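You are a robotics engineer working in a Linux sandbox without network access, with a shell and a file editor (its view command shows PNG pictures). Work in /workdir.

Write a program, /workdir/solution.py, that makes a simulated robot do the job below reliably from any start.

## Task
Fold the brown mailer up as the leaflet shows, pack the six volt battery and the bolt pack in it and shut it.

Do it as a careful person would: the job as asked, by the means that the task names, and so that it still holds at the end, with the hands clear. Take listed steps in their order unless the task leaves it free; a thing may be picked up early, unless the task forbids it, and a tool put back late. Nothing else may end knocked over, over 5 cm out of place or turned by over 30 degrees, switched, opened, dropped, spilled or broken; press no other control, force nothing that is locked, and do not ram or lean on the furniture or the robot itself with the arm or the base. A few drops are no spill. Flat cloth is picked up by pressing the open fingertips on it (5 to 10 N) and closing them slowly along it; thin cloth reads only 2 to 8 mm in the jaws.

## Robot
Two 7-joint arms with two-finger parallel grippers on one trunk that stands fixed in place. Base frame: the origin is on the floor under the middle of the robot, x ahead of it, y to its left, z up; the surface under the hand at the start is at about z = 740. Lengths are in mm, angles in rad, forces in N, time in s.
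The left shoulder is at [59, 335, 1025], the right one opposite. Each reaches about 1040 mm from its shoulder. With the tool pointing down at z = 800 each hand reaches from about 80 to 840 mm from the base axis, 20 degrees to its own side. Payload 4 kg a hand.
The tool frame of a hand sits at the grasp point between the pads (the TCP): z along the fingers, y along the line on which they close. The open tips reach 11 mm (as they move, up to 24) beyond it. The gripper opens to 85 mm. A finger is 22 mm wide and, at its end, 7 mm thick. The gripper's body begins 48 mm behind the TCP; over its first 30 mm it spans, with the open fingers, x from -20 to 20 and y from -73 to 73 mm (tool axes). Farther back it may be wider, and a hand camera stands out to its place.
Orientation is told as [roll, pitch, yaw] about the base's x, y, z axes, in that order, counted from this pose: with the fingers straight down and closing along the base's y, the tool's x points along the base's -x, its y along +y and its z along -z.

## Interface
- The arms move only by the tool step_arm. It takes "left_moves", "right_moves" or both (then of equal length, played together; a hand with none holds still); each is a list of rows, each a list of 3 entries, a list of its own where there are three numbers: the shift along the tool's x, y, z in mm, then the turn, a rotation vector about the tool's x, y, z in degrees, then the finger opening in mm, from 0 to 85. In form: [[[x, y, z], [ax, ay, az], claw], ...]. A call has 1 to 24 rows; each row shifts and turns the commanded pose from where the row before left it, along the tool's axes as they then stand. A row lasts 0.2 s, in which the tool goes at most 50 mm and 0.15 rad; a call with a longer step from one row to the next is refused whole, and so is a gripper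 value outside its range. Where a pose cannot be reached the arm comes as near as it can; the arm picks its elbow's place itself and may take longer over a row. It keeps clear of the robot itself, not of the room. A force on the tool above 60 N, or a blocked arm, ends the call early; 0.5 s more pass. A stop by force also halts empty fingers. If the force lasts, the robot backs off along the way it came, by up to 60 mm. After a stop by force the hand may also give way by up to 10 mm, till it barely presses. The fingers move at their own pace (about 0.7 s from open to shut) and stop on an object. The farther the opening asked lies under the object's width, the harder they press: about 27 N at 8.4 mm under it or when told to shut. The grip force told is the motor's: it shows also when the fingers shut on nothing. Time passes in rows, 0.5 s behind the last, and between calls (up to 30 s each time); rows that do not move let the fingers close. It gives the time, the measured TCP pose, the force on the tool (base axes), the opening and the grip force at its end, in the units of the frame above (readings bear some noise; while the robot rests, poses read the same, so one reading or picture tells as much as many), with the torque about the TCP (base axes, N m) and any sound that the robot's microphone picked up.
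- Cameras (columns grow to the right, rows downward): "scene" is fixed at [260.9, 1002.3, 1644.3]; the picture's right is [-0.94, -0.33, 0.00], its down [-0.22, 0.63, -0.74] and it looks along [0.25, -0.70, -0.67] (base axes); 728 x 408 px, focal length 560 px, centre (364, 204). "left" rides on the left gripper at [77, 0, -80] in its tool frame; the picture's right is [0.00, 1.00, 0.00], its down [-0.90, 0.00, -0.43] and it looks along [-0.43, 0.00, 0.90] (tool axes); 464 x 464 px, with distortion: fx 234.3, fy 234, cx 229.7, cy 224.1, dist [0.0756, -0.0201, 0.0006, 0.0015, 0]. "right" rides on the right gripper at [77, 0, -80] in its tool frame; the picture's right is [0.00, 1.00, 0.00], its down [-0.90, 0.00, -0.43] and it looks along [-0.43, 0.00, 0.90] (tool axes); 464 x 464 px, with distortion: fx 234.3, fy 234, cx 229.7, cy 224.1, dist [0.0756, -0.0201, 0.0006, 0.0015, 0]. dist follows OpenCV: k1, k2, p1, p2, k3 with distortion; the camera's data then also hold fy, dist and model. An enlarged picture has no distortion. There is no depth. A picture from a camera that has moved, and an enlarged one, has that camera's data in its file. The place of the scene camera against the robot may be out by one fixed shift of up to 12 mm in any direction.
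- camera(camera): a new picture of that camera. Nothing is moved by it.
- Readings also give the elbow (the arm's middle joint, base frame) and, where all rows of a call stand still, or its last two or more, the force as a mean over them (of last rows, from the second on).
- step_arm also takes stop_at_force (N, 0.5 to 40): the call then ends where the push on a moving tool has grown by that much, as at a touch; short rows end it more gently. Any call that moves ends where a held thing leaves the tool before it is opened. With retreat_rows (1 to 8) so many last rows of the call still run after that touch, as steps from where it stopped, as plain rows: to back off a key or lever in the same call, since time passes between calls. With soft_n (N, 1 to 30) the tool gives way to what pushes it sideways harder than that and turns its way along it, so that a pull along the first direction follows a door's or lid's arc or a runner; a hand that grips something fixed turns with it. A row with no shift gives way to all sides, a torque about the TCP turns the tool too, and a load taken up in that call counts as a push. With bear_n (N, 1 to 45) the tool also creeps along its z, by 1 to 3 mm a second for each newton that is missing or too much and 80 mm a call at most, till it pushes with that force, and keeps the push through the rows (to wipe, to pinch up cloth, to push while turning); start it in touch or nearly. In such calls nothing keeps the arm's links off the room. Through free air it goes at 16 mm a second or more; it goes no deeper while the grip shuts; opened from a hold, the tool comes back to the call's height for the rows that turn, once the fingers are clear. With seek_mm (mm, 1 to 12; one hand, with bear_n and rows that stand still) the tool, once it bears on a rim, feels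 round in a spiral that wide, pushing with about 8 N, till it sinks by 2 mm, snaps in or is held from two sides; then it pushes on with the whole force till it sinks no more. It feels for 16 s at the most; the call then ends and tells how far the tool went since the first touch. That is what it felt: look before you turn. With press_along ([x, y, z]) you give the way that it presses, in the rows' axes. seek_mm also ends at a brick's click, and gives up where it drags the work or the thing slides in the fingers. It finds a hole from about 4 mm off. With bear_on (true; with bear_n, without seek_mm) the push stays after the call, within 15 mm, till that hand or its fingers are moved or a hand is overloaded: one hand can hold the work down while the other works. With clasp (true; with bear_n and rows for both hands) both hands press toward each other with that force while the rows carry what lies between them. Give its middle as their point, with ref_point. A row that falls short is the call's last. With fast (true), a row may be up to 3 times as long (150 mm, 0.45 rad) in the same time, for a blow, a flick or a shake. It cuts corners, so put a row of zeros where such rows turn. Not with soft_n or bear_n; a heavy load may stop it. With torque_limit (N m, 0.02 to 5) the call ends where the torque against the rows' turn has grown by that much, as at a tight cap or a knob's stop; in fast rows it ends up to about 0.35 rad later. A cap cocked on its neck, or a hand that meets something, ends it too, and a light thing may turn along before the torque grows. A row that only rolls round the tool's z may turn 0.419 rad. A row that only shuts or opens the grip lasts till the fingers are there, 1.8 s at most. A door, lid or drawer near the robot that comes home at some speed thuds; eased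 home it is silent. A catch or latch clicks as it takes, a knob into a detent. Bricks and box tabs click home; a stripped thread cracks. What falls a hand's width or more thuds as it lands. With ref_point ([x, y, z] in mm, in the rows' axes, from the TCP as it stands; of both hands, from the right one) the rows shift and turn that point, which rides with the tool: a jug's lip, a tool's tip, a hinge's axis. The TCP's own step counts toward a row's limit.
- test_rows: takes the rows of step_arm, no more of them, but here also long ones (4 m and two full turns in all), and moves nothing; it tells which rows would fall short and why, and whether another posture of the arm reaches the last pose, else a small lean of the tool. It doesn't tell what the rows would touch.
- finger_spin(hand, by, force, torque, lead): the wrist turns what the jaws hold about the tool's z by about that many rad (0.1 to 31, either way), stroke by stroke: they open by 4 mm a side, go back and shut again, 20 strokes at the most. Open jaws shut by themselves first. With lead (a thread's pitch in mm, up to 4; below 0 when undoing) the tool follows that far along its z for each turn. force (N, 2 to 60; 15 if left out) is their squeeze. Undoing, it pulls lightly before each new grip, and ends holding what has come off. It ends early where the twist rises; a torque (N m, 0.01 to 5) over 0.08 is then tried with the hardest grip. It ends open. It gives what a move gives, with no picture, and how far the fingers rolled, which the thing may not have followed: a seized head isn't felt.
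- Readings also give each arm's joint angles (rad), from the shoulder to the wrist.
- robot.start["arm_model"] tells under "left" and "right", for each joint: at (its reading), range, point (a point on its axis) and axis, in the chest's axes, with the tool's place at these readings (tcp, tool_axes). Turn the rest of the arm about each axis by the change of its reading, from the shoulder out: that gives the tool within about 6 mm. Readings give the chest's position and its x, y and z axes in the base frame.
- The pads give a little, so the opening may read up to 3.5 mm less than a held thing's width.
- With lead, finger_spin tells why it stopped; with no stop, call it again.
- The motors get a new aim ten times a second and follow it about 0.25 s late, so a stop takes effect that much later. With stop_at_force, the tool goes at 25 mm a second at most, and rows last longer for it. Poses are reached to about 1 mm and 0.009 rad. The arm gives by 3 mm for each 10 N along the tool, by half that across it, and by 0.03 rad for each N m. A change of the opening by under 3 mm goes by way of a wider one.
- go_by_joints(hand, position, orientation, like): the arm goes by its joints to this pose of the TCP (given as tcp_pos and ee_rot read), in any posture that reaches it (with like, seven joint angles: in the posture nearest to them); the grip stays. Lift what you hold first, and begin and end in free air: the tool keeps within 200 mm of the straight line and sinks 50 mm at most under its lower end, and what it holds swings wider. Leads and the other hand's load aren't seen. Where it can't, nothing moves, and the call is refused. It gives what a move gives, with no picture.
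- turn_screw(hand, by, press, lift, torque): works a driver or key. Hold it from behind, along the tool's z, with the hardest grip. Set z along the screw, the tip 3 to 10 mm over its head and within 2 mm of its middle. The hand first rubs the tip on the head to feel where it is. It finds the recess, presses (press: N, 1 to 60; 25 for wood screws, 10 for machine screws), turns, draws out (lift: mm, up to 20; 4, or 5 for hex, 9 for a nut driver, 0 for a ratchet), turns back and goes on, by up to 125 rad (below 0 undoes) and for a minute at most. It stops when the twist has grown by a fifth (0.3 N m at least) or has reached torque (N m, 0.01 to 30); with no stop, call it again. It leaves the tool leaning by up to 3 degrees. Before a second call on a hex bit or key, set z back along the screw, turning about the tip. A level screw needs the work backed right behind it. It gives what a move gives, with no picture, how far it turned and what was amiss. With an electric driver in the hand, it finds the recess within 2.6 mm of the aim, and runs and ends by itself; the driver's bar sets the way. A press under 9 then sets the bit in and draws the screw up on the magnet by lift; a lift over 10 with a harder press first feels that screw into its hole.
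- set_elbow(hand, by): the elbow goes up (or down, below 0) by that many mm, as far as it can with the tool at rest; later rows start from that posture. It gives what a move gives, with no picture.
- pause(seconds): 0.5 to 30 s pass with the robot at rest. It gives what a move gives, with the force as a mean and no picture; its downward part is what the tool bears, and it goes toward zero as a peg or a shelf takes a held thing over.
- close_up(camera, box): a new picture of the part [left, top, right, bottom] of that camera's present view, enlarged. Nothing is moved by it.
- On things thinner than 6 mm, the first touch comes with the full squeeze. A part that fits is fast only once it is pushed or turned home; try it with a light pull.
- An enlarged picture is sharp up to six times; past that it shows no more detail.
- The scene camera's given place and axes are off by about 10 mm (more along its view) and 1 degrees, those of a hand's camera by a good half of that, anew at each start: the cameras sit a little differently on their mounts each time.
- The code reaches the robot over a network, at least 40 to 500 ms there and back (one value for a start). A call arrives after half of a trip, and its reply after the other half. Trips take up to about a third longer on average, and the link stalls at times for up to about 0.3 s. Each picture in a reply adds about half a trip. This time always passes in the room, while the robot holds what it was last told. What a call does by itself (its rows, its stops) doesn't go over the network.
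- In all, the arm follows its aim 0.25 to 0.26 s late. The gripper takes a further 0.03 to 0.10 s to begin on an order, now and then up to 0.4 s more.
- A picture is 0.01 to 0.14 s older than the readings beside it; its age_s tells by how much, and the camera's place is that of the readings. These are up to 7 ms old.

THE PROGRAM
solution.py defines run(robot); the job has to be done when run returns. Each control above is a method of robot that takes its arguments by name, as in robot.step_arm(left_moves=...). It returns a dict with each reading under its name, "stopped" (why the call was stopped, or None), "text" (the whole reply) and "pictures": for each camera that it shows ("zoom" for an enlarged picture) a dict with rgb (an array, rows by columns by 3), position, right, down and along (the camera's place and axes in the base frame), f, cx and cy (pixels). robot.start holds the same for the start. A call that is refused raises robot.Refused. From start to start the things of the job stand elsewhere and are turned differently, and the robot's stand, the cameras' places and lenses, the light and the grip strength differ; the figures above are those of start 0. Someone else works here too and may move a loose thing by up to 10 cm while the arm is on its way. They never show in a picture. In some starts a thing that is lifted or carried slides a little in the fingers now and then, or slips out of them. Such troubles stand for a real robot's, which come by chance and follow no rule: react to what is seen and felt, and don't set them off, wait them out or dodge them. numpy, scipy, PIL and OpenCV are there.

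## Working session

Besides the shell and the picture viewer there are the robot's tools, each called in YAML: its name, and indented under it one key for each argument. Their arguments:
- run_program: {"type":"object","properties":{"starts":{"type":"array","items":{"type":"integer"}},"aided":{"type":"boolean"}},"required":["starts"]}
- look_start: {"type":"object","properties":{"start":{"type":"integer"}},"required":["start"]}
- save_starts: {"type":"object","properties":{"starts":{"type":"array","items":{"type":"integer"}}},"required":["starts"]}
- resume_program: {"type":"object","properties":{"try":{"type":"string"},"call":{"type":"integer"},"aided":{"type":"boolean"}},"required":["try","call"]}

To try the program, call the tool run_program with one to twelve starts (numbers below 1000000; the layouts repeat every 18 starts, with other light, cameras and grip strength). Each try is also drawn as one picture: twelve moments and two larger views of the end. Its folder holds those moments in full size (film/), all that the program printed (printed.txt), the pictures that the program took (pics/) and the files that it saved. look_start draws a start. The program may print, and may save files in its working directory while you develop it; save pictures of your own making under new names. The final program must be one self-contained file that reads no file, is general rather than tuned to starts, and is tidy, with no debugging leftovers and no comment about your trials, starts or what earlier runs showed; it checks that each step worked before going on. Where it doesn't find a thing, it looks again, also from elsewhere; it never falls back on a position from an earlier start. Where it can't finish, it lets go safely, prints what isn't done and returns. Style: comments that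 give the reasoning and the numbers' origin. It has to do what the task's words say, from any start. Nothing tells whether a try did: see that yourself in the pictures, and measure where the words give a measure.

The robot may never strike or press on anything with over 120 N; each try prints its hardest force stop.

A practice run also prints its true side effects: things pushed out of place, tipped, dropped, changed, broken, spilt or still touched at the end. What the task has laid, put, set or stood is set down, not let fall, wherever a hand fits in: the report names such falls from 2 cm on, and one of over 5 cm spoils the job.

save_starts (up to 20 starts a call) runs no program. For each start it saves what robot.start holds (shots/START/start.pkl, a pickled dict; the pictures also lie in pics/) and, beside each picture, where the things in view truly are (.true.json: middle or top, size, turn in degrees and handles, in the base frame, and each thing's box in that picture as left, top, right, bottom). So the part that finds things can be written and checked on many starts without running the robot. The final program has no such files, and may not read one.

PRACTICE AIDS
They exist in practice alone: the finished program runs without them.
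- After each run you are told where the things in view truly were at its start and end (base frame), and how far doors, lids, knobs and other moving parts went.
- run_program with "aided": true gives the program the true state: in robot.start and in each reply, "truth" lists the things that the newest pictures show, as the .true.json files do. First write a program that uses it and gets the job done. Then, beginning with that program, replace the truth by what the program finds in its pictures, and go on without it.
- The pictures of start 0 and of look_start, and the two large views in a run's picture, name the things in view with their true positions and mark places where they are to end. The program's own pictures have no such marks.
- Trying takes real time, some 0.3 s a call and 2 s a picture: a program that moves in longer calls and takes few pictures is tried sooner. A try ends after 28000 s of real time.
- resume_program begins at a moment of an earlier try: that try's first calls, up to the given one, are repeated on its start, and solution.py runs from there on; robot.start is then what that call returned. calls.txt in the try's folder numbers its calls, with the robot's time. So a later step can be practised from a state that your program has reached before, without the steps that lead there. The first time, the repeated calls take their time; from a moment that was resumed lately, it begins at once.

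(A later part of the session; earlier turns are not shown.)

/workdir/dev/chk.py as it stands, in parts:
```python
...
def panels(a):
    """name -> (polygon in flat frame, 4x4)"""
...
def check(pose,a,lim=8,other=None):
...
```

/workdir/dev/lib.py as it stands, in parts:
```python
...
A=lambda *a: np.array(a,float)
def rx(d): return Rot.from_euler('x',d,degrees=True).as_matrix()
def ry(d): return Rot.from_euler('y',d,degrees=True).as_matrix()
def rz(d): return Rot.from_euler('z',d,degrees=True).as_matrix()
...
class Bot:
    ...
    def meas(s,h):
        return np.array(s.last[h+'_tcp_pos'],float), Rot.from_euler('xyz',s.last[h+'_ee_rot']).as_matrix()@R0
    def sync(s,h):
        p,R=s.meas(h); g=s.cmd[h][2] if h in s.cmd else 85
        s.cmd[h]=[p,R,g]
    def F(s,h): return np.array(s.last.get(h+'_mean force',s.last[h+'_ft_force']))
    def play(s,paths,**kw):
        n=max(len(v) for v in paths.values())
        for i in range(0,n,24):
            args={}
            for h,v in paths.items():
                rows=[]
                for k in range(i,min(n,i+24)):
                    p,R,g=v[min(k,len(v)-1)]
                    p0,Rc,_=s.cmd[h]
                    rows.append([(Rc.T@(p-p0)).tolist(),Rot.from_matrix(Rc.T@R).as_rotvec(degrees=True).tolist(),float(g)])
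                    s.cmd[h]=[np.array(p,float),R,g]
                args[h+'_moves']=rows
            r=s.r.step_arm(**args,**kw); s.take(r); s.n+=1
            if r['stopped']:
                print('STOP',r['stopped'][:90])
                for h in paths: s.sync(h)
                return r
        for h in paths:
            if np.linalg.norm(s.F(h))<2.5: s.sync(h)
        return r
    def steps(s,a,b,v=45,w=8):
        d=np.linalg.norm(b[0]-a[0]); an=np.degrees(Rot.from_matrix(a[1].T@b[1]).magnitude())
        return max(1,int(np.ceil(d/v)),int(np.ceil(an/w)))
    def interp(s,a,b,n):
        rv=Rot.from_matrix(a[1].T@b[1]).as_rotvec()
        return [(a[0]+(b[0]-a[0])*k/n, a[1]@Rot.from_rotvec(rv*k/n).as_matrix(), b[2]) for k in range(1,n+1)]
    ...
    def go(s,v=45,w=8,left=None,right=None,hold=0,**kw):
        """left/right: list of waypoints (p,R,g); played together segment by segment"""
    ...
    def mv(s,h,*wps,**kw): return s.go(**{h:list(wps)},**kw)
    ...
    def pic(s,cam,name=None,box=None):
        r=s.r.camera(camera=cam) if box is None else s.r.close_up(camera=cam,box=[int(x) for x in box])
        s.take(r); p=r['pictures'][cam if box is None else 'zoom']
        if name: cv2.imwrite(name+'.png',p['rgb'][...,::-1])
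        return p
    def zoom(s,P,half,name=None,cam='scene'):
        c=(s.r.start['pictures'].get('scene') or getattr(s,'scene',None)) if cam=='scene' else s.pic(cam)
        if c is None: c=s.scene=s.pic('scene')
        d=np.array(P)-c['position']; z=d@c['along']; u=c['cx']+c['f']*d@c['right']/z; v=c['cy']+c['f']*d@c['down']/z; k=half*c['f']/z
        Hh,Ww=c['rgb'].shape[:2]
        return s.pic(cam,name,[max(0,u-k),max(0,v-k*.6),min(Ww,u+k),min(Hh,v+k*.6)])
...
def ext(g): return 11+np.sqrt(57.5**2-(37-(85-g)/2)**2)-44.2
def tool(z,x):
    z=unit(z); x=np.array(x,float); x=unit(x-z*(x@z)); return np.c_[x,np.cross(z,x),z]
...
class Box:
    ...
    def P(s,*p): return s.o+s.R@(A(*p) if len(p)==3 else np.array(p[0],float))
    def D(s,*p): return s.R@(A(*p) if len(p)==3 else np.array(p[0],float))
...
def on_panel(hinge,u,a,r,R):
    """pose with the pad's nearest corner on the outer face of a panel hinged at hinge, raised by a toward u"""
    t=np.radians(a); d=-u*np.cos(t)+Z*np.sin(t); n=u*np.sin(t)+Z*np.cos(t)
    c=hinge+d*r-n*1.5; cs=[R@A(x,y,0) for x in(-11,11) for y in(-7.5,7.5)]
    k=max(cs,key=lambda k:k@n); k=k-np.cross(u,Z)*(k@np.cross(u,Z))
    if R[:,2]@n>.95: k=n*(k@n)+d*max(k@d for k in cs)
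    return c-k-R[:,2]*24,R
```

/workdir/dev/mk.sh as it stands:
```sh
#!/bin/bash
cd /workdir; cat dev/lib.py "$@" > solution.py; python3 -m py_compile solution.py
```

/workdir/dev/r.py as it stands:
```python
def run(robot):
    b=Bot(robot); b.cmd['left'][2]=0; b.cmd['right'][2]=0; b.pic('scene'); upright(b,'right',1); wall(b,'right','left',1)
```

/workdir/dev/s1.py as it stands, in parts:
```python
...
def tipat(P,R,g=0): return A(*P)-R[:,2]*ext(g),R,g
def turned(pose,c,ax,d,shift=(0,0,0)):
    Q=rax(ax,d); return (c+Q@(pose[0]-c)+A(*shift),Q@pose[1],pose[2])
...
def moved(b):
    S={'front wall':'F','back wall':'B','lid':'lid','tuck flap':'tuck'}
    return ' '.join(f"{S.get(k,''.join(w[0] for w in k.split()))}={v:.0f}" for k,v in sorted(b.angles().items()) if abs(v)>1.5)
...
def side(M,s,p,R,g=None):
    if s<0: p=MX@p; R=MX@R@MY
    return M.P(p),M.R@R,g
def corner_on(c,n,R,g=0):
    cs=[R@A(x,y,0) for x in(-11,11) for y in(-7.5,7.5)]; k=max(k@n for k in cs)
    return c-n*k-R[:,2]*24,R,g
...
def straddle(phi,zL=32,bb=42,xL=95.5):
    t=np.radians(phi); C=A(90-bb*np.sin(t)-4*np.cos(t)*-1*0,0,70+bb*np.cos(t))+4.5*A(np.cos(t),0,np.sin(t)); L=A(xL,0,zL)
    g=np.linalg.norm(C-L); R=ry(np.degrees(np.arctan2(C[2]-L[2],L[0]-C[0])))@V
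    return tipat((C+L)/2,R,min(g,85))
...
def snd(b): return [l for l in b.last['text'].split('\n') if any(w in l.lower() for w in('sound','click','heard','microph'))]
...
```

```bash
cd /workdir; ls runs/020_start14 runs/020_start14/film; cat runs/020_start14/calls.txt | tail -20 | tr '\n' ';'
```

```text
runs/020_start14:
calls.txt
done.png
film
film.png
pics
printed.txt
solution.py

runs/020_start14/film:
00_100s.png
01_107s.png
02_118s.png
03_129s.png
04_137s.png
05_147s.png
06_147s.png
07_149s.png
08_157s.png
09_168s.png
10_177s.png
11_177s.png
63 149.1 s step_arm;64 149.2 s camera;65 152.5 s step_arm;66 154.2 s step_arm;67 155.4 s step_arm;68 157.4 s step_arm;69 158.4 s step_arm;70 159.3 s step_arm;71 160.4 s step_arm;72 162.1 s step_arm;73 164.5 s step_arm;74 168.1 s step_arm;75 169.5 s step_arm;76 170.3 s step_arm;77 171.1 s step_arm;78 173.2 s step_arm;79 175.3 s step_arm;80 176.9 s step_arm;81 177.0 s camera;82 177.2 s close_up;
```

View /workdir/runs/020_start14/film.png

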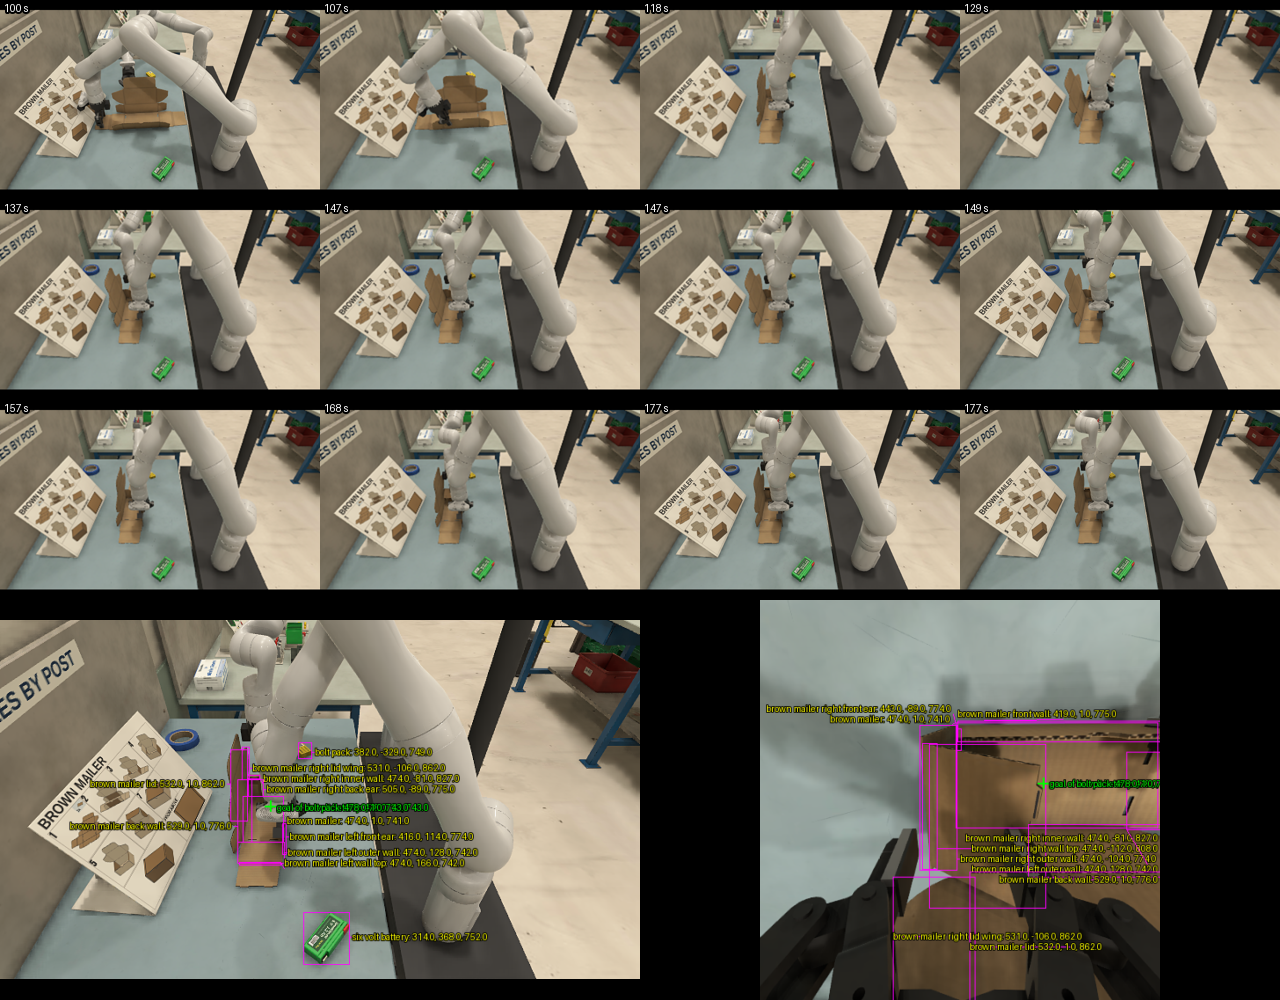

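```bash
cd /workdir; cat >> dev/s1.py <<'EOF'
def over(phi,lean,bb=50):
    t=np.radians(phi); n=A(-np.cos(t),0,-np.sin(t))
    return corner_on(A(91,0,70)+A(-np.sin(t),0,np.cos(t))*bb-n*4,n,ry(lean)@V)
def wall(b,h,o,s):
    M=Box(b); R=ry(55)@V; g0=tuple(b.cmd[o])
    b.mv(h,side(M,s,*tipat((200,0,150),R)),side(M,s,*tipat((265,0,60),R)),side(M,s,*tipat((255,0,14),R)))
    b.mv(o,turned(g0,M.P(-93*s,0,0),M.D(0,-s,0),11)); print(moved(b),[v['centre'] for k,v in b.live.items() if 'inner' in k])
    b.mv(h,side(M,s,*tipat((212,0,14),R)))
    hg=A(93.3,0,1.5)
    b.go(**{h:[side(M,s,*on_panel(hg,-X,22,120,R))],o:[g0]})
    b.mv(o,(None,),hold=4,bear_n=12,bear_on=True,press_along=(b.cmd[o][1].T@-Z).tolist()); print(moved(b),Box(b)); M=Box(b)
    b.mv(h,*[side(M,s,*on_panel(hg,-X,a,120,R)) for a in (35,50,65,80)],*[side(M,s,*over(ph,55-ph/4)) for ph in range(0,111,15)],v=20); print(moved(b),b.F(h))
    b.mv(h,*[side(M,s,*over(ph,55-ph/4,55)) for ph in (75,45)],side(M,s,*tipat((170,0,120),R))); print(moved(b))
    p,R,g=straddle(60,35,40)
    b.mv(h,side(M,s,p+A(85,0,0),R,g),hold=2); b.mv(h,side(M,s,p,R,g),v=20); print(moved(b),b.F(h),g,b.last[h+'_finger_gap'])
    b.mv(h,*[side(M,s,*straddle(ph,35,40)) for ph in (75,90,105,120,135,150)],v=20); print(moved(b),b.F(h),b.last[h+'_finger_gap'])
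    for g in(22,16,0):
        b.mv(h,side(M,s,*tipat((95-max(g,10)/2,0,32),V,g))); print(g,moved(b),b.F(h),b.last[h+'_finger_gap'],snd(b))
    b.mv(h,(None,),hold=6,bear_n=30); print(moved(b),b.meas(h)[0],snd(b))
    b.mv(h,(None,None,40)); print(moved(b)); b.mv(h,(b.cmd[h][0]+Z*90,)); print(moved(b),Box(b)); b.zoom(M.P(90*s,0,40),120,'done')
EOF
dev/mk.sh dev/s1.py dev/r.py
```

```text
(no output)
```

resume_program:
  try: "019_start14"
  call: 63
  aided: true

```text
start 14: the program ran to its end; ended at 186 s after 22 calls; force stops 0; side effects: post box front is still touched; picture: runs/021_start14/film.png
truly, at the start (base frame, mm): brown mailer middle [422.0, 74.0, 741.0], turned -173.0 degrees; six volt battery middle [314.0, 368.0, 752.0], turned 53.0 degrees; brown mailer inside top [422.0, 70.0, 743.0], turned -173.0 degrees; bolt pack middle [382.0, -329.0, 749.0], turned -57.0 degrees; brown mailer left lid wing middle [549.0, -86.0, 741.0], turned to 0.0 degrees (shut 90.0, open 0.0); brown mailer left front ear middle [525.0, 174.0, 741.0], turned to -0.0 degrees (shut 90.0, open 0.0); brown mailer lid middle [443.0, -99.0, 741.0], turned to -0.0 degrees (shut 90.0, open 0.0); brown mailer tuck flap middle [452.0, -181.0, 741.0], turned to -0.0 degrees (shut 90.0, open 0.0); brown mailer front wall middle [411.0, 161.0, 741.0], turned to 0.0 degrees (shut 90.0, open 0.0); brown mailer left back ear middle [545.0, 2.0, 741.0], turned to 0.0 degrees (shut 90.0, open 0.0); brown mailer back wall middle [432.0, -13.0, 741.0], turned to -0.0 degrees (shut 90.0, open 0.0); brown mailer left outer wall middle [548.0, 89.0, 741.0], turned to -0.0 degrees (shut 90.0, open 0.0); brown mailer left wall top middle [585.0, 94.0, 741.0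], turned to 0.0 degrees (shut 90.0, open 0.0); brown mailer right lid wing middle [336.0, -112.0, 741.0], turned to 0.0 degrees (shut 90.0, open 0.0); brown mailer left inner wall middle [622.0, 98.0, 741.0], turned to 0.0 degrees (shut 90.0, open 0.0); brown mailer right front ear middle [298.0, 147.0, 741.0], turned to -0.0 degrees (shut 90.0, open 0.0)
truly, at the end (base frame, mm): brown mailer middle [473.0, -1.0, 742.0], turned -90.0 degrees; six volt battery middle [314.0, 368.0, 752.0], turned 53.0 degrees; brown mailer inside top [477.0, -1.0, 743.0], turned -90.0 degrees; bolt pack middle [382.0, -329.0, 749.0], turned -57.0 degrees; brown mailer right inner wall middle [472.0, -108.0, 820.0], turned to 38.7 degrees (shut 90.0, open 0.0); brown mailer left front ear middle [415.0, 113.0, 774.0], turned to -9.7 degrees (shut 90.0, open 0.0); brown mailer right lid wing middle [531.0, -109.0, 862.0], turned to 1.4 degrees (shut 90.0, open 0.0); brown mailer front wall middle [419.0, -1.0, 775.0], turned to 89.6 degrees (shut 90.0, open 0.0); brown mailer right wall top middle [472.0, -136.0, 798.0], turned to 56.1 degrees (shut 90.0, open 0.0); brown mailer left outer wall middle [474.0, 126.0, 742.0], turned to 0.6 degrees (shut 90.0, open 0.0); brown mailer right front ear middle [442.0, -91.0, 774.0], turned to 89.0 degrees (shut 90.0, open 0.0); brown mailer right back ear middle [504.0, -92.0, 775.0], turned to 89.0 degrees (shut 90.0, open 0.0); brown mailer right outer wall middle [472.0, -116.0, 768.0], turned to 50.7 degrees (shut 90.0, open 0.0); brown mailer lid middle [532.0, -1.0, 862.0], turned to 1.1 degrees (shut 90.0, open 0.0); brown mailer left wall top middle [474.0, 164.0, 742.0], turned to 0.5 degrees (shut 90.0, open 0.0); brown mailer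 back wall middle [529.0, -1.0, 776.0], turned to 86.9 degrees (shut 90.0, open 0.0)
truly, parts that move: brown mailer left lid wing turns from 90 (shut) to 0 (open) degrees: 0 at the start, 0 to 0.1 on the way, 0 at the end; brown mailer left front ear turns from 90 (shut) to 0 (open) degrees: -0 at the start, -9.8 to -0 on the way, -9.7 at the end; brown mailer lid turns from 90 (shut) to 0 (open) degrees: -0 at the start, -0 to 1.8 on the way, 1.1 at the end; brown mailer tuck flap turns from 90 (shut) to 0 (open) degrees: -0 at the start, -0 to 0.1 on the way, 0.1 at the end; brown mailer front wall turns from 90 (shut) to 0 (open) degrees: 0 at the start, 0 to 90 on the way, 89.6 at the end; brown mailer left back ear turns from 90 (shut) to 0 (open) degrees: 0 at the start, -16.5 to 0 on the way, -16 at the end; brown mailer back wall turns from 90 (shut) to 0 (open) degrees: -0 at the start, -0 to 92.5 on the way, 86.9 at the end; brown mailer left outer wall turns from 90 (shut) to 0 (open) degrees: -0 at the start, -0 to 7.9 on the way, 0.6 at the end
B=92 F=90 lbe=-16 lfe=-7 lid=2 rbe=94 rfe=96 rlw=3 [-0.2 -0.1  0. ]
B=90 F=90 lbe=-16 lfe=-7 rbe=94 rfe=96
B=88 F=90 lbe=-16 lfe=-10 low=8 rbe=94 rfe=96 [[469.0, -197.0, 790.0], [473.0, 202.0, 742.0]]
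B=87 F=90 lbe=-16 lfe=-10 rbe=94 rfe=96 riw=8 row=17 rwt=8 M(472.0,-0.4,-90.0)
B=87 F=90 lbe=-16 lfe=-10 rbe=93 rfe=96 riw=11 row=90 rwt=91 [0.  0.7 1.2]
B=87 F=90 lbe=-16 lfe=-10 rbe=93 rfe=96 row=46 rwt=45
B=87 F=90 lbe=-16 lfe=-10 rbe=93 rfe=96 riw=3 row=89 rwt=58 [-0.2 -0.4  1.4] 70.03284357968946 69.7
STOP stopped in row 12 (right hand): the held thing left the tool; the commanded pose is now th
B=87 F=90 lbe=-16 lfe=-10 rbe=93 rfe=95 riw=45 row=90 rwt=99 [-0.7  0.8  0.3] 30.3
22 B=87 F=90 lbe=-16 lfe=-10 rbe=93 rfe=94 riw=61 row=90 rwt=99 [-2.   0.   5.3] 21.3 []
16 B=87 F=90 lbe=-16 lfe=-10 rbe=89 rfe=91 riw=63 row=89 rwt=98 [-0.4  0.4  6.5] 20.5 []
0 B=87 F=90 lbe=-16 lfe=-10 rbe=89 rfe=89 riw=69 row=89 rwt=94 [-2.7  3.9  3.6] 19.7 []
B=87 F=90 lbe=-16 lfe=-10 rbe=89 rfe=89 riw=69 row=89 rwt=94 [471.9 -86.2 799.6] []
B=87 F=90 lbe=-16 lfe=-10 rbe=89 rfe=89 riw=59 row=88 rwt=88
B=87 F=90 lbe=-16 lfe=-10 rbe=89 rfe=89 riw=39 row=51 rwt=56 M(472.8,-1.0,-90.4)
```

```bash
cd /workdir; python3 - <<'EOF'
s=open('dev/lib.py').read()
s=s.replace("""                for h in paths: s.sync(h)
                return r
""","""                for h in paths: s.sync(h)
                if 'held thing left' in r['stopped']:
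                    k=i+int(r['stopped'].split()[3])-1
                    rest={h:v[min(k,len(v)-1):] for h,v in paths.items()}
                    m=max(s.steps(s.cmd[h],v[0]) for h,v in rest.items())
                    return s.play({h:s.interp(s.cmd[h],v[0],m)+list(v[1:]) for h,v in rest.items()},**kw)
                return r
""")
open('dev/lib.py','w').write(s)
EOF
cat >> dev/s1.py <<'EOF'
def lock(b,h,o,s):
    M=Box(b)
    b.mv(o,(None,),hold=4,bear_n=28,bear_on=True,press_along=(b.cmd[o][1].T@-Z).tolist())
    b.mv(h,*[side(M,s,*straddle(ph,35-(ph-60)/10,40+(ph-60)/10)) for ph in (75,90,105,120,135,150)],v=20); print(moved(b),b.F(h),b.last[h+'_finger_gap'],b.cmd[h][2])
    for g,z in((27,24),(24,25),(21,28),(18,31),(15,34),(12,36),(8.5,38)):
        b.mv(h,side(M,s,*tipat((95-max(g,10)/2,0,z),V,g))); print(g,moved(b),b.F(h),b.last[h+'_finger_gap'],b.last[h+'_grip_force'],snd(b))
    for z in (33,28,22,16):
        b.mv(h,side(M,s,*tipat((90,0,z),V,g))); print(z,moved(b),b.F(h),b.last[h+'_finger_gap'],b.last[h+'_grip_force'],snd(b))
    b.mv(h,(None,None,40)); print(moved(b)); b.mv(h,(b.cmd[h][0]+Z*90,)); print(moved(b),Box(b))
EOF
cat > dev/r.py <<'EOF'
def run(robot):
    b=Bot(robot); b.cmd['left'][2]=0; b.pic('scene'); lock(b,'right','left',1)
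EOF
dev/mk.sh dev/s1.py dev/r.py; tail -22 runs/021_start14/calls.txt | tr '\n' ';'
```

```text
64 149.2 s camera;65 152.5 s step_arm;66 154.2 s step_arm;67 155.4 s step_arm;68 158.2 s step_arm;69 159.2 s step_arm;70 160.2 s step_arm;71 161.2 s step_arm;72 163.0 s step_arm;73 167.8 s step_arm;74 169.4 s step_arm;75 171.6 s step_arm;76 173.2 s step_arm;77 176.7 s step_arm;78 178.0 s step_arm;79 179.3 s step_arm;80 180.7 s step_arm;81 182.7 s step_arm;82 184.3 s step_arm;83 185.5 s step_arm;84 185.6 s camera;85 185.8 s close_up;
```

resume_program:
  try: "021_start14"
  call: 76
  aided: true

```text
start 14: the program ran to its end; ended at 194 s after 17 calls; force stops 0; side effects: post box front is still touched; picture: runs/022_start14/film.png
truly, at the start (base frame, mm): brown mailer middle [422.0, 74.0, 741.0], turned -173.0 degrees; six volt battery middle [314.0, 368.0, 752.0], turned 53.0 degrees; brown mailer inside top [422.0, 70.0, 743.0], turned -173.0 degrees; bolt pack middle [382.0, -329.0, 749.0], turned -57.0 degrees; brown mailer left lid wing middle [549.0, -86.0, 741.0], turned to 0.0 degrees (shut 90.0, open 0.0); brown mailer left front ear middle [525.0, 174.0, 741.0], turned to -0.0 degrees (shut 90.0, open 0.0); brown mailer lid middle [443.0, -99.0, 741.0], turned to -0.0 degrees (shut 90.0, open 0.0); brown mailer tuck flap middle [452.0, -181.0, 741.0], turned to -0.0 degrees (shut 90.0, open 0.0); brown mailer front wall middle [411.0, 161.0, 741.0], turned to 0.0 degrees (shut 90.0, open 0.0); brown mailer left back ear middle [545.0, 2.0, 741.0], turned to 0.0 degrees (shut 90.0, open 0.0); brown mailer back wall middle [432.0, -13.0, 741.0], turned to -0.0 degrees (shut 90.0, open 0.0); brown mailer left outer wall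 middle [548.0, 89.0, 741.0], turned to -0.0 degrees (shut 90.0, open 0.0); brown mailer left wall top middle [585.0, 94.0, 741.0], turned to 0.0 degrees (shut 90.0, open 0.0); brown mailer right lid wing middle [336.0, -112.0, 741.0], turned to 0.0 degrees (shut 90.0, open 0.0); brown mailer left inner wall middle [622.0, 98.0, 741.0], turned to 0.0 degrees (shut 90.0, open 0.0); brown mailer right front ear middle [298.0, 147.0, 741.0], turned to -0.0 degrees (shut 90.0, open 0.0)
truly, at the end (base frame, mm): brown mailer middle [475.0, -2.0, 742.0], turned -90.0 degrees; six volt battery middle [314.0, 368.0, 752.0], turned 53.0 degrees; brown mailer inside top [479.0, -2.0, 743.0], turned -90.0 degrees; bolt pack middle [382.0, -329.0, 749.0], turned -57.0 degrees; brown mailer left front ear middle [416.0, 112.0, 774.0], turned to -9.0 degrees (shut 90.0, open 0.0); brown mailer right wall top middle [475.0, -92.0, 810.0], turned to 77.4 degrees (shut 90.0, open 0.0); brown mailer right lid wing middle [535.0, -109.0, 862.0], turned to 1.3 degrees (shut 90.0, open 0.0); brown mailer front wall middle [420.0, -2.0, 775.0], turned to 89.5 degrees (shut 90.0, open 0.0); brown mailer right inner wall middle [475.0, -88.0, 778.0], turned to 101.8 degrees (shut 90.0, open 0.0); brown mailer right outer wall middle [475.0, -95.0, 776.0], turned to 89.7 degrees (shut 90.0, open 0.0); brown mailer left outer wall middle [474.0, 126.0, 742.0], turned to 0.8 degrees (shut 90.0, open 0.0); brown mailer right back ear middle [507.0, -92.0, 776.0], turned to 89.5 degrees (shut 90.0, open 0.0); brown mailer right front ear middle [445.0, -92.0, 774.0], turned to 89.5 degrees (shut 90.0, open 0.0); brown mailer lid middle [535.0, -2.0, 862.0], turned to 1.1 degrees (shut 90.0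, open 0.0); brown mailer left wall top middle [474.0, 163.0, 743.0], turned to 0.4 degrees (shut 90.0, open 0.0); brown mailer back wall middle [531.0, -2.0, 776.0], turned to 86.5 degrees (shut 90.0, open 0.0)
truly, parts that move: brown mailer left lid wing turns from 90 (shut) to 0 (open) degrees: 0 at the start, 0 to 0.1 on the way, 0 at the end; brown mailer left front ear turns from 90 (shut) to 0 (open) degrees: -0 at the start, -9.1 to -0 on the way, -9 at the end; brown mailer lid turns from 90 (shut) to 0 (open) degrees: -0 at the start, -0 to 1.8 on the way, 1.1 at the end; brown mailer tuck flap turns from 90 (shut) to 0 (open) degrees: -0 at the start, -0 to 0.1 on the way, 0.1 at the end; brown mailer front wall turns from 90 (shut) to 0 (open) degrees: 0 at the start, 0 to 91.2 on the way, 89.5 at the end; brown mailer left back ear turns from 90 (shut) to 0 (open) degrees: 0 at the start, -16.5 to 0 on the way, -16.2 at the end; brown mailer back wall turns from 90 (shut) to 0 (open) degrees: -0 at the start, -0 to 92.5 on the way, 86.5 at the end; brown mailer left outer wall turns from 90 (shut) to 0 (open) degrees: -0 at the start, -0 to 7.8 on the way, 0.8 at the end
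B=87 F=90 lfe=-9 rbe=93 rfe=95 riw=47 row=90 rwt=99 [-0.2 -1.3  2.8] 33.7 34.11109374336787
STOP stopped in row 1 (right hand): the held thing left the tool; the commanded pose is now the
27 B=87 F=90 lfe=-9 rbe=93 rfe=94 riw=58 row=90 rwt=99 [-0.6 -0.9  3. ] 27.3 2.0 []
24 B=87 F=90 lfe=-9 rbe=93 rfe=94 riw=61 row=90 rwt=99 [-1.5 -0.4 -0.8] 24.7 2.5 []
21 B=87 F=91 lfe=-9 rbe=90 rfe=90 riw=66 row=89 rwt=97 [-1.6  2.8 -4.3] 23.3 5.7 []
18 B=87 F=91 lfe=-9 rbe=90 rfe=90 riw=75 row=89 rwt=89 [-1.6  2.4 -5.7] 21.3 10.5 []
15 B=87 F=91 lfe=-9 rbe=90 rfe=90 riw=88 row=89 rwt=80 [-0.7  2.5 -7.1] 18.0 8.3 []
12 B=87 F=91 lfe=-9 low=2 rbe=90 rfe=90 riw=100 row=90 rwt=73 [ 0.1  0.6 -7.7] 14.3 7.7 []
8.5 B=87 F=91 lfe=-9 low=2 rbe=90 rfe=90 riw=109 row=90 rwt=69 [ 0.9 -2.4 -8. ] 10.4 5.7 []
33 B=87 F=91 lfe=-9 low=2 rbe=90 rfe=90 riw=110 row=90 rwt=69 [-0.4 -2.3 -4.4] 10.1 5.1 []
28 B=87 F=91 lfe=-9 rbe=90 rfe=90 riw=110 row=90 rwt=69 [ 0.8 -4.   2.6] 10.1 5.8 []
22 B=87 F=90 lfe=-9 rbe=90 rfe=90 riw=110 row=90 rwt=69 [-0.5 -4.9  6.5] 10.1 5.9 []
16 B=87 F=89 lbe=-16 lfe=-9 rbe=90 rfe=90 riw=110 row=90 rwt=69 [-0.8 -5.  11.5] 10.4 7.7 []
B=86 F=89 lbe=-16 lfe=-9 rbe=90 rfe=90 riw=102 row=90 rwt=77
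B=86 F=90 lbe=-16 lfe=-9 rbe=90 rfe=90 riw=102 row=90 rwt=77 M(474.8,-2.0,-89.9)
```

```bash
cd /workdir; cat > dev/r.py <<'EOF'
def run(robot):
    b=Bot(robot); b.cmd['left'][2]=0; b.pic('scene'); M=Box(b); h='right'; s=1
    b.mv(h,side(M,s,*tipat((90,0,100),V,0)),side(M,s,*tipat((90,0,76),V,0)))
    for N in (4,8,15,25,40):
        b.mv(h,(None,),hold=5,bear_n=N); print(N,moved(b),b.F(h),b.meas(h)[0],[l for l in b.last['text'].split('\n') if not l.startswith(('left_','right_','chest','time','left ','right '))],[k for k in b.last if not k.startswith(('left','right'))])
    b.mv(h,(b.cmd[h][0]+Z*70,)); print(moved(b),Box(b)); b.pic(h,'a')
    b.mv('left',(None,None,40)); print(moved(b))
EOF
dev/mk.sh dev/s1.py dev/r.py; tail -17 runs/022_start14/calls.txt | tr '\n' ';'
```

```text
77 173.3 s camera;78 175.0 s step_arm;79 177.8 s step_arm;80 179.1 s step_arm;81 179.9 s step_arm;82 181.2 s step_arm;83 182.6 s step_arm;84 183.9 s step_arm;85 185.2 s step_arm;86 186.6 s step_arm;87 187.4 s step_arm;88 188.2 s step_arm;89 189.1 s step_arm;90 189.9 s step_arm;91 190.7 s step_arm;92 192.8 s step_arm;93 194.0 s step_arm;
```

resume_program:
  try: "022_start14"
  call: 93
  aided: true

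```text
start 14: the program ran to its end; ended at 207 s after 10 calls; force stops 0; side effects: none; picture: runs/023_start14/film.png
truly, at the start (base frame, mm): brown mailer middle [422.0, 74.0, 741.0], turned -173.0 degrees; six volt battery middle [314.0, 368.0, 752.0], turned 53.0 degrees; brown mailer inside top [422.0, 70.0, 743.0], turned -173.0 degrees; bolt pack middle [382.0, -329.0, 749.0], turned -57.0 degrees; brown mailer left lid wing middle [549.0, -86.0, 741.0], turned to 0.0 degrees (shut 90.0, open 0.0); brown mailer left front ear middle [525.0, 174.0, 741.0], turned to -0.0 degrees (shut 90.0, open 0.0); brown mailer lid middle [443.0, -99.0, 741.0], turned to -0.0 degrees (shut 90.0, open 0.0); brown mailer tuck flap middle [452.0, -181.0, 741.0], turned to -0.0 degrees (shut 90.0, open 0.0); brown mailer front wall middle [411.0, 161.0, 741.0], turned to 0.0 degrees (shut 90.0, open 0.0); brown mailer left back ear middle [545.0, 2.0, 741.0], turned to 0.0 degrees (shut 90.0, open 0.0); brown mailer back wall middle [432.0, -13.0, 741.0], turned to -0.0 degrees (shut 90.0, open 0.0); brown mailer left outer wall middle [548.0, 89.0, 741.0], turned to -0.0 degrees (shut 90.0, open 0.0); brown mailer left wall top middle [585.0, 94.0, 741.0], turned to 0.0 degrees (shut 90.0, open 0.0); brown mailer right lid wing middle [336.0, -112.0, 741.0], turned to 0.0 degrees (shut 90.0, open 0.0); brown mailer left inner wall middle [622.0, 98.0, 741.0], turned to 0.0 degrees (shut 90.0, open 0.0); brown mailer right front ear middle [298.0, 147.0, 741.0], turned to -0.0 degrees (shut 90.0, open 0.0)
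truly, at the end (base frame, mm): brown mailer middle [475.0, -2.0, 741.0], turned -90.0 degrees; six volt battery middle [314.0, 368.0, 752.0], turned 53.0 degrees; brown mailer inside top [479.0, -2.0, 743.0], turned -90.0 degrees; bolt pack middle [382.0, -329.0, 749.0], turned -57.0 degrees; brown mailer left front ear middle [416.0, 112.0, 774.0], turned to -9.0 degrees (shut 90.0, open 0.0); brown mailer front wall middle [420.0, -2.0, 775.0], turned to 89.3 degrees (shut 90.0, open 0.0); brown mailer right lid wing middle [535.0, -109.0, 862.0], turned to 1.3 degrees (shut 90.0, open 0.0); brown mailer right wall top middle [475.0, -92.0, 811.0], turned to 69.5 degrees (shut 90.0, open 0.0); brown mailer left outer wall middle [475.0, 126.0, 742.0], turned to 0.7 degrees (shut 90.0, open 0.0); brown mailer right inner wall middle [475.0, -88.0, 778.0], turned to 108.6 degrees (shut 90.0, open 0.0); brown mailer lid middle [536.0, -2.0, 862.0], turned to 0.9 degrees (shut 90.0, open 0.0); brown mailer right outer wall middle [475.0, -95.0, 776.0], turned to 89.8 degrees (shut 90.0, open 0.0); brown mailer right back ear middle [507.0, -92.0, 776.0], turned to 89.5 degrees (shut 90.0, open 0.0); brown mailer right front ear middle [444.0, -92.0, 774.0], turned to 89.5 degrees (shut 90.0, open 0.0); brown mailer left wall top middle [475.0, 163.0, 742.0], turned to 0.4 degrees (shut 90.0, open 0.0); brown mailer tuck flap middle [540.0, -2.0, 944.0], turned to 0.1 degrees (shut 90.0, open 0.0)
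truly, parts that move: brown mailer left lid wing turns from 90 (shut) to 0 (open) degrees: 0 at the start, 0 to 0 on the way, 0 at the end; brown mailer left front ear turns from 90 (shut) to 0 (open) degrees: -0 at the start, -9.1 to -0 on the way, -9 at the end; brown mailer lid turns from 90 (shut) to 0 (open) degrees: -0 at the start, -0 to 1.2 on the way, 0.9 at the end; brown mailer tuck flap turns from 90 (shut) to 0 (open) degrees: -0 at the start, -0 to 0.1 on the way, 0.1 at the end; brown mailer front wall turns from 90 (shut) to 0 (open) degrees: 0 at the start, 0 to 91.2 on the way, 89.3 at the end; brown mailer left back ear turns from 90 (shut) to 0 (open) degrees: 0 at the start, -16.2 to 0 on the way, -16.2 at the end; brown mailer back wall turns from 90 (shut) to 0 (open) degrees: -0 at the start, -0 to 87.2 on the way, 86.3 at the end; brown mailer left outer wall turns from 90 (shut) to 0 (open) degrees: -0 at the start, -0 to 2 on the way, 0.7 at the end
4 B=86 F=89 lfe=-9 rbe=90 rfe=90 riw=109 row=90 rwt=70 [-0.5 -0.6  3.5] [472.5 -88.6 836.9] [] ['stopped', 'text', 'time', 'chest position', 'chest axes', 'truth', 'pictures']
8 B=86 F=89 lfe=-9 rbe=90 rfe=90 riw=109 row=90 rwt=70 [-0.9 -1.4  7.4] [472.7 -88.5 836.6] [] ['stopped', 'text', 'time', 'chest position', 'chest axes', 'truth', 'pictures']
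15 B=86 F=89 lfe=-9 rbe=90 rfe=90 riw=109 row=90 rwt=70 [-2.2 -2.  14.4] [472.7 -88.3 836.5] [] ['stopped', 'text', 'time', 'chest position', 'chest axes', 'truth', 'pictures']
25 B=86 F=89 lfe=-9 rbe=90 rfe=90 riw=109 row=90 rwt=69 [-4.2 -2.9 23.6] [472.7 -87.9 836.4] [] ['stopped', 'text', 'time', 'chest position', 'chest axes', 'truth', 'pictures']
40 B=86 F=89 lfe=-9 rbe=90 rfe=90 riw=108 row=90 rwt=70 [-7.3 -6.2 38.5] [472.8 -87.7 836.3] [] ['stopped', 'text', 'time', 'chest position', 'chest axes', 'truth', 'pictures']
B=86 F=89 lfe=-9 rbe=90 rfe=90 riw=109 row=90 rwt=70 M(475.0,-1.7,-90.0)
B=86 F=89 lfe=-9 rbe=90 rfe=90 riw=109 row=90 rwt=70
```

```bash
cd /workdir; cat >> dev/s1.py <<'EOF'
def snd(b): return [l for l in b.last['text'].split('\n') if not l.startswith(('left_','right_','chest','time','left ','right '))]
def lock(b,h,o,s):
    M=Box(b)
    b.mv(o,(None,),hold=4,bear_n=28,bear_on=True,press_along=(b.cmd[o][1].T@-Z).tolist())
    b.mv(h,*[side(M,s,*straddle(ph,35-(ph-60)/10,40+(ph-60)/10)) for ph in (75,90,105,120,135,150)],v=20)
    def pr(t): print(t,' '.join(w for w in moved(b).split() if w[:3] in('riw','rwt','row','liw','lwt','low') or w[0] in'BF'),b.F(h),b.last[h+'_finger_gap'],b.last[h+'_grip_force'],snd(b))
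    for g,z in((26,18),(22,21),(18,25),(14,29),(10,33),(5,35),(0,35)):
        b.mv(h,side(M,s,*tipat((95-max(g,10)/2,0,z),V,g))); pr(g)
    g=7
    for z in (30,22,14,8):
        b.mv(h,side(M,s,*tipat((90,0,z),V,g))); pr(z)
    b.mv(h,(None,None,40)); pr('open'); b.mv(h,(b.cmd[h][0]+Z*90,))
    b.mv(h,side(M,s,*tipat((90,0,100),V,0)),side(M,s,*tipat((90,0,76),V,0)))
    for N in (8,25):
        b.mv(h,(None,),hold=5,bear_n=N); pr(N)
    b.mv(h,(b.cmd[h][0]+Z*70,)); pr('end')
EOF
cat > dev/r.py <<'EOF'
def run(robot):
    b=Bot(robot); b.cmd['left'][2]=0; b.pic('scene'); lock(b,'right','left',1)
EOF
dev/mk.sh dev/s1.py dev/r.py
```

```text
(no output)
```

resume_program:
  try: "021_start14"
  call: 76
  aided: true

```text
start 14: the program ran to its end; ended at 205 s after 22 calls; force stops 0; side effects: post box front is still touched; picture: runs/024_start14/film.png
truly, at the start (base frame, mm): brown mailer middle [422.0, 74.0, 741.0], turned -173.0 degrees; six volt battery middle [314.0, 368.0, 752.0], turned 53.0 degrees; brown mailer inside top [422.0, 70.0, 743.0], turned -173.0 degrees; bolt pack middle [382.0, -329.0, 749.0], turned -57.0 degrees; brown mailer left lid wing middle [549.0, -86.0, 741.0], turned to 0.0 degrees (shut 90.0, open 0.0); brown mailer left front ear middle [525.0, 174.0, 741.0], turned to -0.0 degrees (shut 90.0, open 0.0); brown mailer lid middle [443.0, -99.0, 741.0], turned to -0.0 degrees (shut 90.0, open 0.0); brown mailer tuck flap middle [452.0, -181.0, 741.0], turned to -0.0 degrees (shut 90.0, open 0.0); brown mailer front wall middle [411.0, 161.0, 741.0], turned to 0.0 degrees (shut 90.0, open 0.0); brown mailer left back ear middle [545.0, 2.0, 741.0], turned to 0.0 degrees (shut 90.0, open 0.0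); brown mailer back wall middle [432.0, -13.0, 741.0], turned to -0.0 degrees (shut 90.0, open 0.0); brown mailer left outer wall middle [548.0, 89.0, 741.0], turned to -0.0 degrees (shut 90.0, open 0.0); brown mailer left wall top middle [585.0, 94.0, 741.0], turned to 0.0 degrees (shut 90.0, open 0.0); brown mailer right lid wing middle [336.0, -112.0, 741.0], turned to 0.0 degrees (shut 90.0, open 0.0); brown mailer left inner wall middle [622.0, 98.0, 741.0], turned to 0.0 degrees (shut 90.0, open 0.0); brown mailer right front ear middle [298.0, 147.0, 741.0], turned to -0.0 degrees (shut 90.0, open 0.0)
truly, at the end (base frame, mm): brown mailer middle [475.0, -1.0, 742.0], turned -90.0 degrees; six volt battery middle [314.0, 368.0, 752.0], turned 53.0 degrees; brown mailer inside top [479.0, -1.0, 743.0], turned -90.0 degrees; bolt pack middle [382.0, -329.0, 749.0], turned -57.0 degrees; brown mailer left front ear middle [416.0, 112.0, 774.0], turned to -9.0 degrees (shut 90.0, open 0.0); brown mailer front wall middle [420.0, -1.0, 775.0], turned to 89.4 degrees (shut 90.0, open 0.0); brown mailer right lid wing middle [534.0, -109.0, 862.0], turned to 1.4 degrees (shut 90.0, open 0.0); brown mailer right wall top middle [474.0, -92.0, 810.0], turned to 90.2 degrees (shut 90.0, open 0.0); brown mailer left outer wall middle [475.0, 126.0, 742.0], turned to 0.8 degrees (shut 90.0, open 0.0); brown mailer lid middle [535.0, -1.0, 862.0], turned to 0.9 degrees (shut 90.0, open 0.0); brown mailer right inner wall middle [474.0, -88.0, 776.0], turned to 89.2 degrees (shut 90.0, open 0.0); brown mailer right outer wall middle [474.0, -95.0, 776.0], turned to 89.6 degrees (shut 90.0, open 0.0); brown mailer tuck flap middle [538.0, -1.0, 945.0], turned to 0.1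 degrees (shut 90.0, open 0.0); brown mailer right back ear middle [506.0, -91.0, 776.0], turned to 89.8 degrees (shut 90.0, open 0.0); brown mailer right front ear middle [444.0, -91.0, 774.0], turned to 89.8 degrees (shut 90.0, open 0.0); brown mailer left wall top middle [475.0, 163.0, 743.0], turned to 0.4 degrees (shut 90.0, open 0.0)
truly, parts that move: brown mailer left lid wing turns from 90 (shut) to 0 (open) degrees: 0 at the start, 0 to 0 on the way, 0 at the end; brown mailer left front ear turns from 90 (shut) to 0 (open) degrees: -0 at the start, -9.1 to -0 on the way, -9 at the end; brown mailer lid turns from 90 (shut) to 0 (open) degrees: -0 at the start, -0 to 1.2 on the way, 0.9 at the end; brown mailer tuck flap turns from 90 (shut) to 0 (open) degrees: -0 at the start, -0 to 0.1 on the way, 0.1 at the end; brown mailer front wall turns from 90 (shut) to 0 (open) degrees: 0 at the start, 0 to 91.2 on the way, 89.4 at the end; brown mailer left back ear turns from 90 (shut) to 0 (open) degrees: 0 at the start, -16.3 to 0 on the way, -16.2 at the end; brown mailer back wall turns from 90 (shut) to 0 (open) degrees: -0 at the start, -0 to 87.2 on the way, 86.7 at the end; brown mailer left outer wall turns from 90 (shut) to 0 (open) degrees: -0 at the start, -0 to 2 on the way, 0.8 at the end
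STOP stopped in row 1 (right hand): the held thing left the tool; the commanded pose is now the
26 B=87 F=90 riw=62 row=89 rwt=98 [ 1.2 -0.1  3. ] 26.4 1.7 []
22 B=87 F=90 riw=68 row=89 rwt=95 [-1.4  2.3 -5.4] 24.4 7.4 []
18 B=87 F=91 riw=87 row=89 rwt=81 [-0.2  1.4 -6.6] 19.5 6.5 []
14 B=87 F=91 riw=99 row=89 rwt=74 [-0.5  0.9 -8.7] 16.0 6.1 []
STOP stopped in row 1 (right hand): the held thing left the tool; the commanded pose is now the
10 B=87 F=91 low=2 riw=109 row=90 rwt=69 [ 0.5 -2.4 -6.8] 10.2 4.5 []
5 B=87 F=91 low=2 riw=111 row=90 rwt=69 [ 1.3 -3.9 -1.6] 9.2 12.0 []
0 B=87 F=91 low=2 riw=111 row=90 rwt=69 [ 0.  -3.8 -1.5] 9.2 12.4 []
30 B=87 F=91 low=2 riw=111 row=90 rwt=69 [ 1.7 -3.6  0. ] 9.2 12.4 []
22 B=87 F=91 riw=111 row=90 rwt=69 [-1.4 -7.9 10. ] 9.2 11.6 []
14 B=87 F=89 riw=100 row=90 rwt=80 [-2.  -8.3 19.5] 9.4 12.8 ['heard: click, click']
8 B=87 F=89 riw=100 row=90 rwt=81 [-1.3 -8.2 20.5] 9.4 13.6 []
open B=87 F=89 riw=99 row=90 rwt=81 [-0.1 -0.4 -0.2] 39.6 0.0 []
8 B=87 F=89 riw=99 row=90 rwt=81 [-1.  -0.5  6. ] 0.0 20.5 []
25 B=87 F=89 riw=89 row=90 rwt=91 [-4.  -2.8 22.2] 0.0 20.0 []
end B=87 F=89 riw=89 row=90 rwt=90 [-0.8  0.   0.2] 0.0 24.6 []
```

```bash
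cd /workdir; cat > tmp/t1.py <<'EOF'
import sys; sys.path.insert(0,'/workdir/dev')
from chk import *
V=tool(-Z,(0,-1,0))
shut={'F':89,'B':86.5,'lid':-11}
for n in 'lr': shut.update({n+'fe':90,n+'be':90,n+'ow':90,n+'wt':90,n+'iw':90})
print('battery')
for fl in (0,4,8):
  for y0 in (0,4,8,12):
    for z in (22,26,30):
        R=rx(fl)@tool(-Z,(-1,0,0)); g=54
        print(fl,y0,z,check((A(-25,y0,z)-R[:,2]*ext(g),R,g),shut,6))
print('pack')
for x in (20,25,30):
  for z in (6,10):
    R=rx(0)@V; g=46; print(x,z,check((A(x,2,z)-R[:,2]*ext(g),R,g),shut,8))
print('tuck')
for lid,tk in [(-5,0),(5,30),(10,60),(20,90),(40,112),(50,115),(58,115),(65,112)]:
    a=dict(shut,lid=lid,tuck=tk,rlw=94,llw=94); T=panels(a)['tuck'][1]
    for d,x,tilt in((35,52,0),(38,52,20)):
        R=T[:3,:3]@rz(tilt)@np.c_[(0,1,0),(0,0,-1),(-1,0,0)]; P=T[:3,:3]@A(x,227+d,1.5)+T[:3,3]
        print(lid,tk,tilt,P,check((P-R[:,2]*24,R,9),a,8))
EOF
python3 tmp/t1.py
```

```text
battery
0 0 22 link-/F=0.0 link+/B=0.1 link+/lid=0.0
0 0 26 link-/F=1.5 link+/B=2.7 link+/lid=0.0
0 0 30 link-/F=5.2 link+/lid=0.8
0 4 22 link-/F=0.0 link+/B=0.0 link+/lid=0.0
0 4 26 link-/F=3.5 link+/B=1.1 link+/lid=0.0
0 4 30 link+/B=4.8 link+/lid=0.0
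0 8 22 link-/F=4.0 link+/B=0.0 link+/lid=0.0
0 8 26 link-/F=5.7 link+/B=0.0 link+/lid=0.0
0 8 30 link+/B=3.6 link+/lid=0.0
0 12 22 link+/B=0.0 link+/lid=0.0
0 12 26 link+/B=0.0 link+/lid=0.0
0 12 30 link+/B=2.2 link+/lid=0.0
4 0 22 link-/F=0.0 link+/B=4.6 link+/lid=3.3
4 0 26 link-/F=0.0 link+/lid=4.3
4 0 30 link-/F=0.7 link+/lid=5.3
4 4 22 link-/F=0.0 link+/B=2.0 link+/lid=0.0
4 4 26 link-/F=0.0 link+/B=5.7 link+/lid=0.5
4 4 30 link-/F=1.9 link+/lid=1.5
4 8 22 link-/F=0.0 link+/B=0.7 link+/lid=0.0
4 8 26 link-/F=0.9 link+/B=4.0 link+/lid=0.0
4 8 30 link-/F=3.9 link+/lid=0.0
4 12 22 link-/F=3.5 link+/B=0.0 link+/lid=0.0
4 12 26 link-/F=4.8 link+/B=2.3 link+/lid=0.0
4 12 30 link+/lid=0.0
8 0 22 link-/F=0.0
8 0 26 link-/F=0.0
8 0 30 link-/F=0.0
8 4 22 link-/F=0.0 link+/lid=4.0
8 4 26 link-/F=0.0 link+/lid=5.0
8 4 30 link-/F=0.0 link+/lid=6.0
8 8 22 link-/F=0.0 link+/B=4.8 link+/lid=0.1
8 8 26 link-/F=0.0 link+/lid=1.1
8 8 30 link-/F=0.0 link+/lid=2.1
8 12 22 link-/F=0.0 link+/B=3.1 link+/lid=0.0
8 12 26 link-/F=0.3 link+/lid=0.0
8 12 30 link-/F=2.0 link+/lid=0.0
pack
20 6 pad+/base=3.0 pad-/base=3.0 block/lid=7.4 link-/rwt=7.6 link-/riw=6.6 pad+/table=6.0 pad-/table=6.0
20 10 pad+/base=7.0 pad-/base=7.0 link-/riw=7.5
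25 6 pad+/base=3.0 pad-/base=3.0 block/lid=7.4 link-/rwt=2.8 link-/riw=2.1 pad+/table=6.0 pad-/table=6.0
25 10 pad+/base=7.0 pad-/base=7.0 link-/rwt=3.8 link-/riw=2.9
30 6 pad+/base=3.0 pad-/base=3.0 block/lid=7.4 link-/rfe=3.9 link-/rbe=3.5 link-/row=4.0 link-/rwt=0.0 link-/riw=0.0 pad+/table=6.0 pad-/table=6.0
30 10 pad+/base=7.0 pad-/base=7.0 link-/rfe=5.1 link-/rbe=4.5 link-/row=4.6 link-/rwt=0.2 link-/riw=0.0
tuck
-5 0 0 [ 52.   78.8 207.8] pad+/tuck=3.0 pad-/tuck=3.0
-5 0 20 [ 52.   79.3 210.8] pad+/tuck=3.0 pad-/tuck=3.0
5 30 0 [ 52.   37.1 204.2] pad+/tuck=3.0 pad-/tuck=3.0
5 30 20 [ 52.   35.5 206.7] pad+/tuck=3.0 pad-/tuck=3.0
10 60 0 [ 52.   14.2 187.7] pad+/tuck=3.0 pad-/tuck=3.0
10 60 20 [ 52.   11.4 188.9] pad+/tuck=3.0 pad-/tuck=3.0
20 90 0 [ 52.   -5.2 160.1] pad+/tuck=3.0 pad-/tuck=3.0 pad-/rlw=3.1
20 90 20 [ 52.   -8.1 159.3] pad+/tuck=3.0 pad-/tuck=3.0 pad-/rlw=7.1
40 112 0 [ 52.  -22.6 123.9] pad+/tuck=3.0 pad-/tuck=3.0 pad-/rlw=0.0 link-/rlw=7.6
40 112 20 [ 52.  -24.2 121.4] pad+/tuck=3.0 pad-/tuck=3.0 pad-/rlw=0.0 link-/rlw=2.1 link-/row=6.1 link-/rwt=5.3 body/table=3.7 cam/table=5.1 vis/table=-14.6 wrist/table=-43.3
50 115 0 [ 52.  -29.1 108.5] pad+/tuck=3.0 pad-/tuck=3.0 pad+/rlw=6.5 pad-/rlw=0.0 link-/rlw=7.5
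50 115 20 [ 52.  -30.1 105.6] link+/F=6.7 pad+/tuck=3.0 pad-/tuck=3.0 link+/rfe=7.3 link-/rfe=2.1 pad+/rlw=5.3 pad-/rlw=0.0 link-/rlw=2.0 link+/row=3.8 link-/row=0.0 link+/rwt=2.9 link-/rwt=0.0 link+/riw=6.1 link-/riw=0.0 body/table=-14.2 cam/table=-20.1 vis/table=-34.5 wrist/table=-66.4
58 115 0 [ 52.  -33.7  95.9] pad+/tuck=3.0 pad-/tuck=3.0 pad+/rlw=6.5 pad-/rlw=0.0 link-/rlw=7.5 link-/row=4.1 link+/rwt=7.1 link-/rwt=2.6 link-/riw=5.4 cam/table=2.9
58 115 20 [ 52.  -34.3  93. ] pad+/F=4.5 link+/F=0.0 pad+/tuck=3.0 pad-/tuck=3.0 pad+/rfe=7.0 link+/rfe=0.0 pad-/rfe=5.9 link-/rfe=0.0 pad+/rlw=5.3 pad-/rlw=0.0 link-/rlw=2.0 link+/row=0.0 pad-/row=7.7 link-/row=0.0 pad+/rwt=3.2 link+/rwt=0.0 pad-/rwt=2.3 link-/rwt=0.0 pad+/riw=2.4 link+/riw=0.0 pad-/riw=1.4 link-/riw=0.0 body/table=-25.1 cam/table=-35.3 vis/table=-46.2 wrist/table=-79.3
65 112 0 [ 52.  -38.1  84.7] pad+/F=6.1 link+/F=0.5 pad+/tuck=3.0 pad-/tuck=3.0 pad+/rfe=7.7 link+/rfe=0.0 pad-/rfe=6.7 link-/rfe=0.0 pad-/rlw=0.0 link-/rlw=7.6 pad+/row=5.4 link+/row=0.0 pad-/row=3.9 link-/row=0.0 pad+/rwt=3.3 link+/rwt=1.1 pad-/rwt=1.4 link-/rwt=0.0 pad+/riw=4.8 link+/riw=2.6 pad-/riw=2.9 link-/riw=2.6 cam/table=-8.3 vis/table=1.5
65 112 20 [ 52.  -38.4  81.7] pad+/F=0.6 link+/F=0.0 pad+/tuck=3.0 pad-/tuck=3.0 pad+/rfe=2.5 link+/rfe=0.0 pad-/rfe=2.5 link-/rfe=0.0 pad-/rlw=0.0 link-/rlw=2.1 pad+/row=4.7 link+/row=0.0 pad-/row=4.0 link-/row=0.0 pad+/rwt=0.0 link+/rwt=0.0 pad-/rwt=0.0 link-/rwt=0.0 pad+/riw=0.0 link+/riw=0.0 pad-/riw=0.0 link-/riw=0.0 body/table=-34.6 cam/table=-46.9 vis/table=-55.9 wrist/table=-89.3
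```

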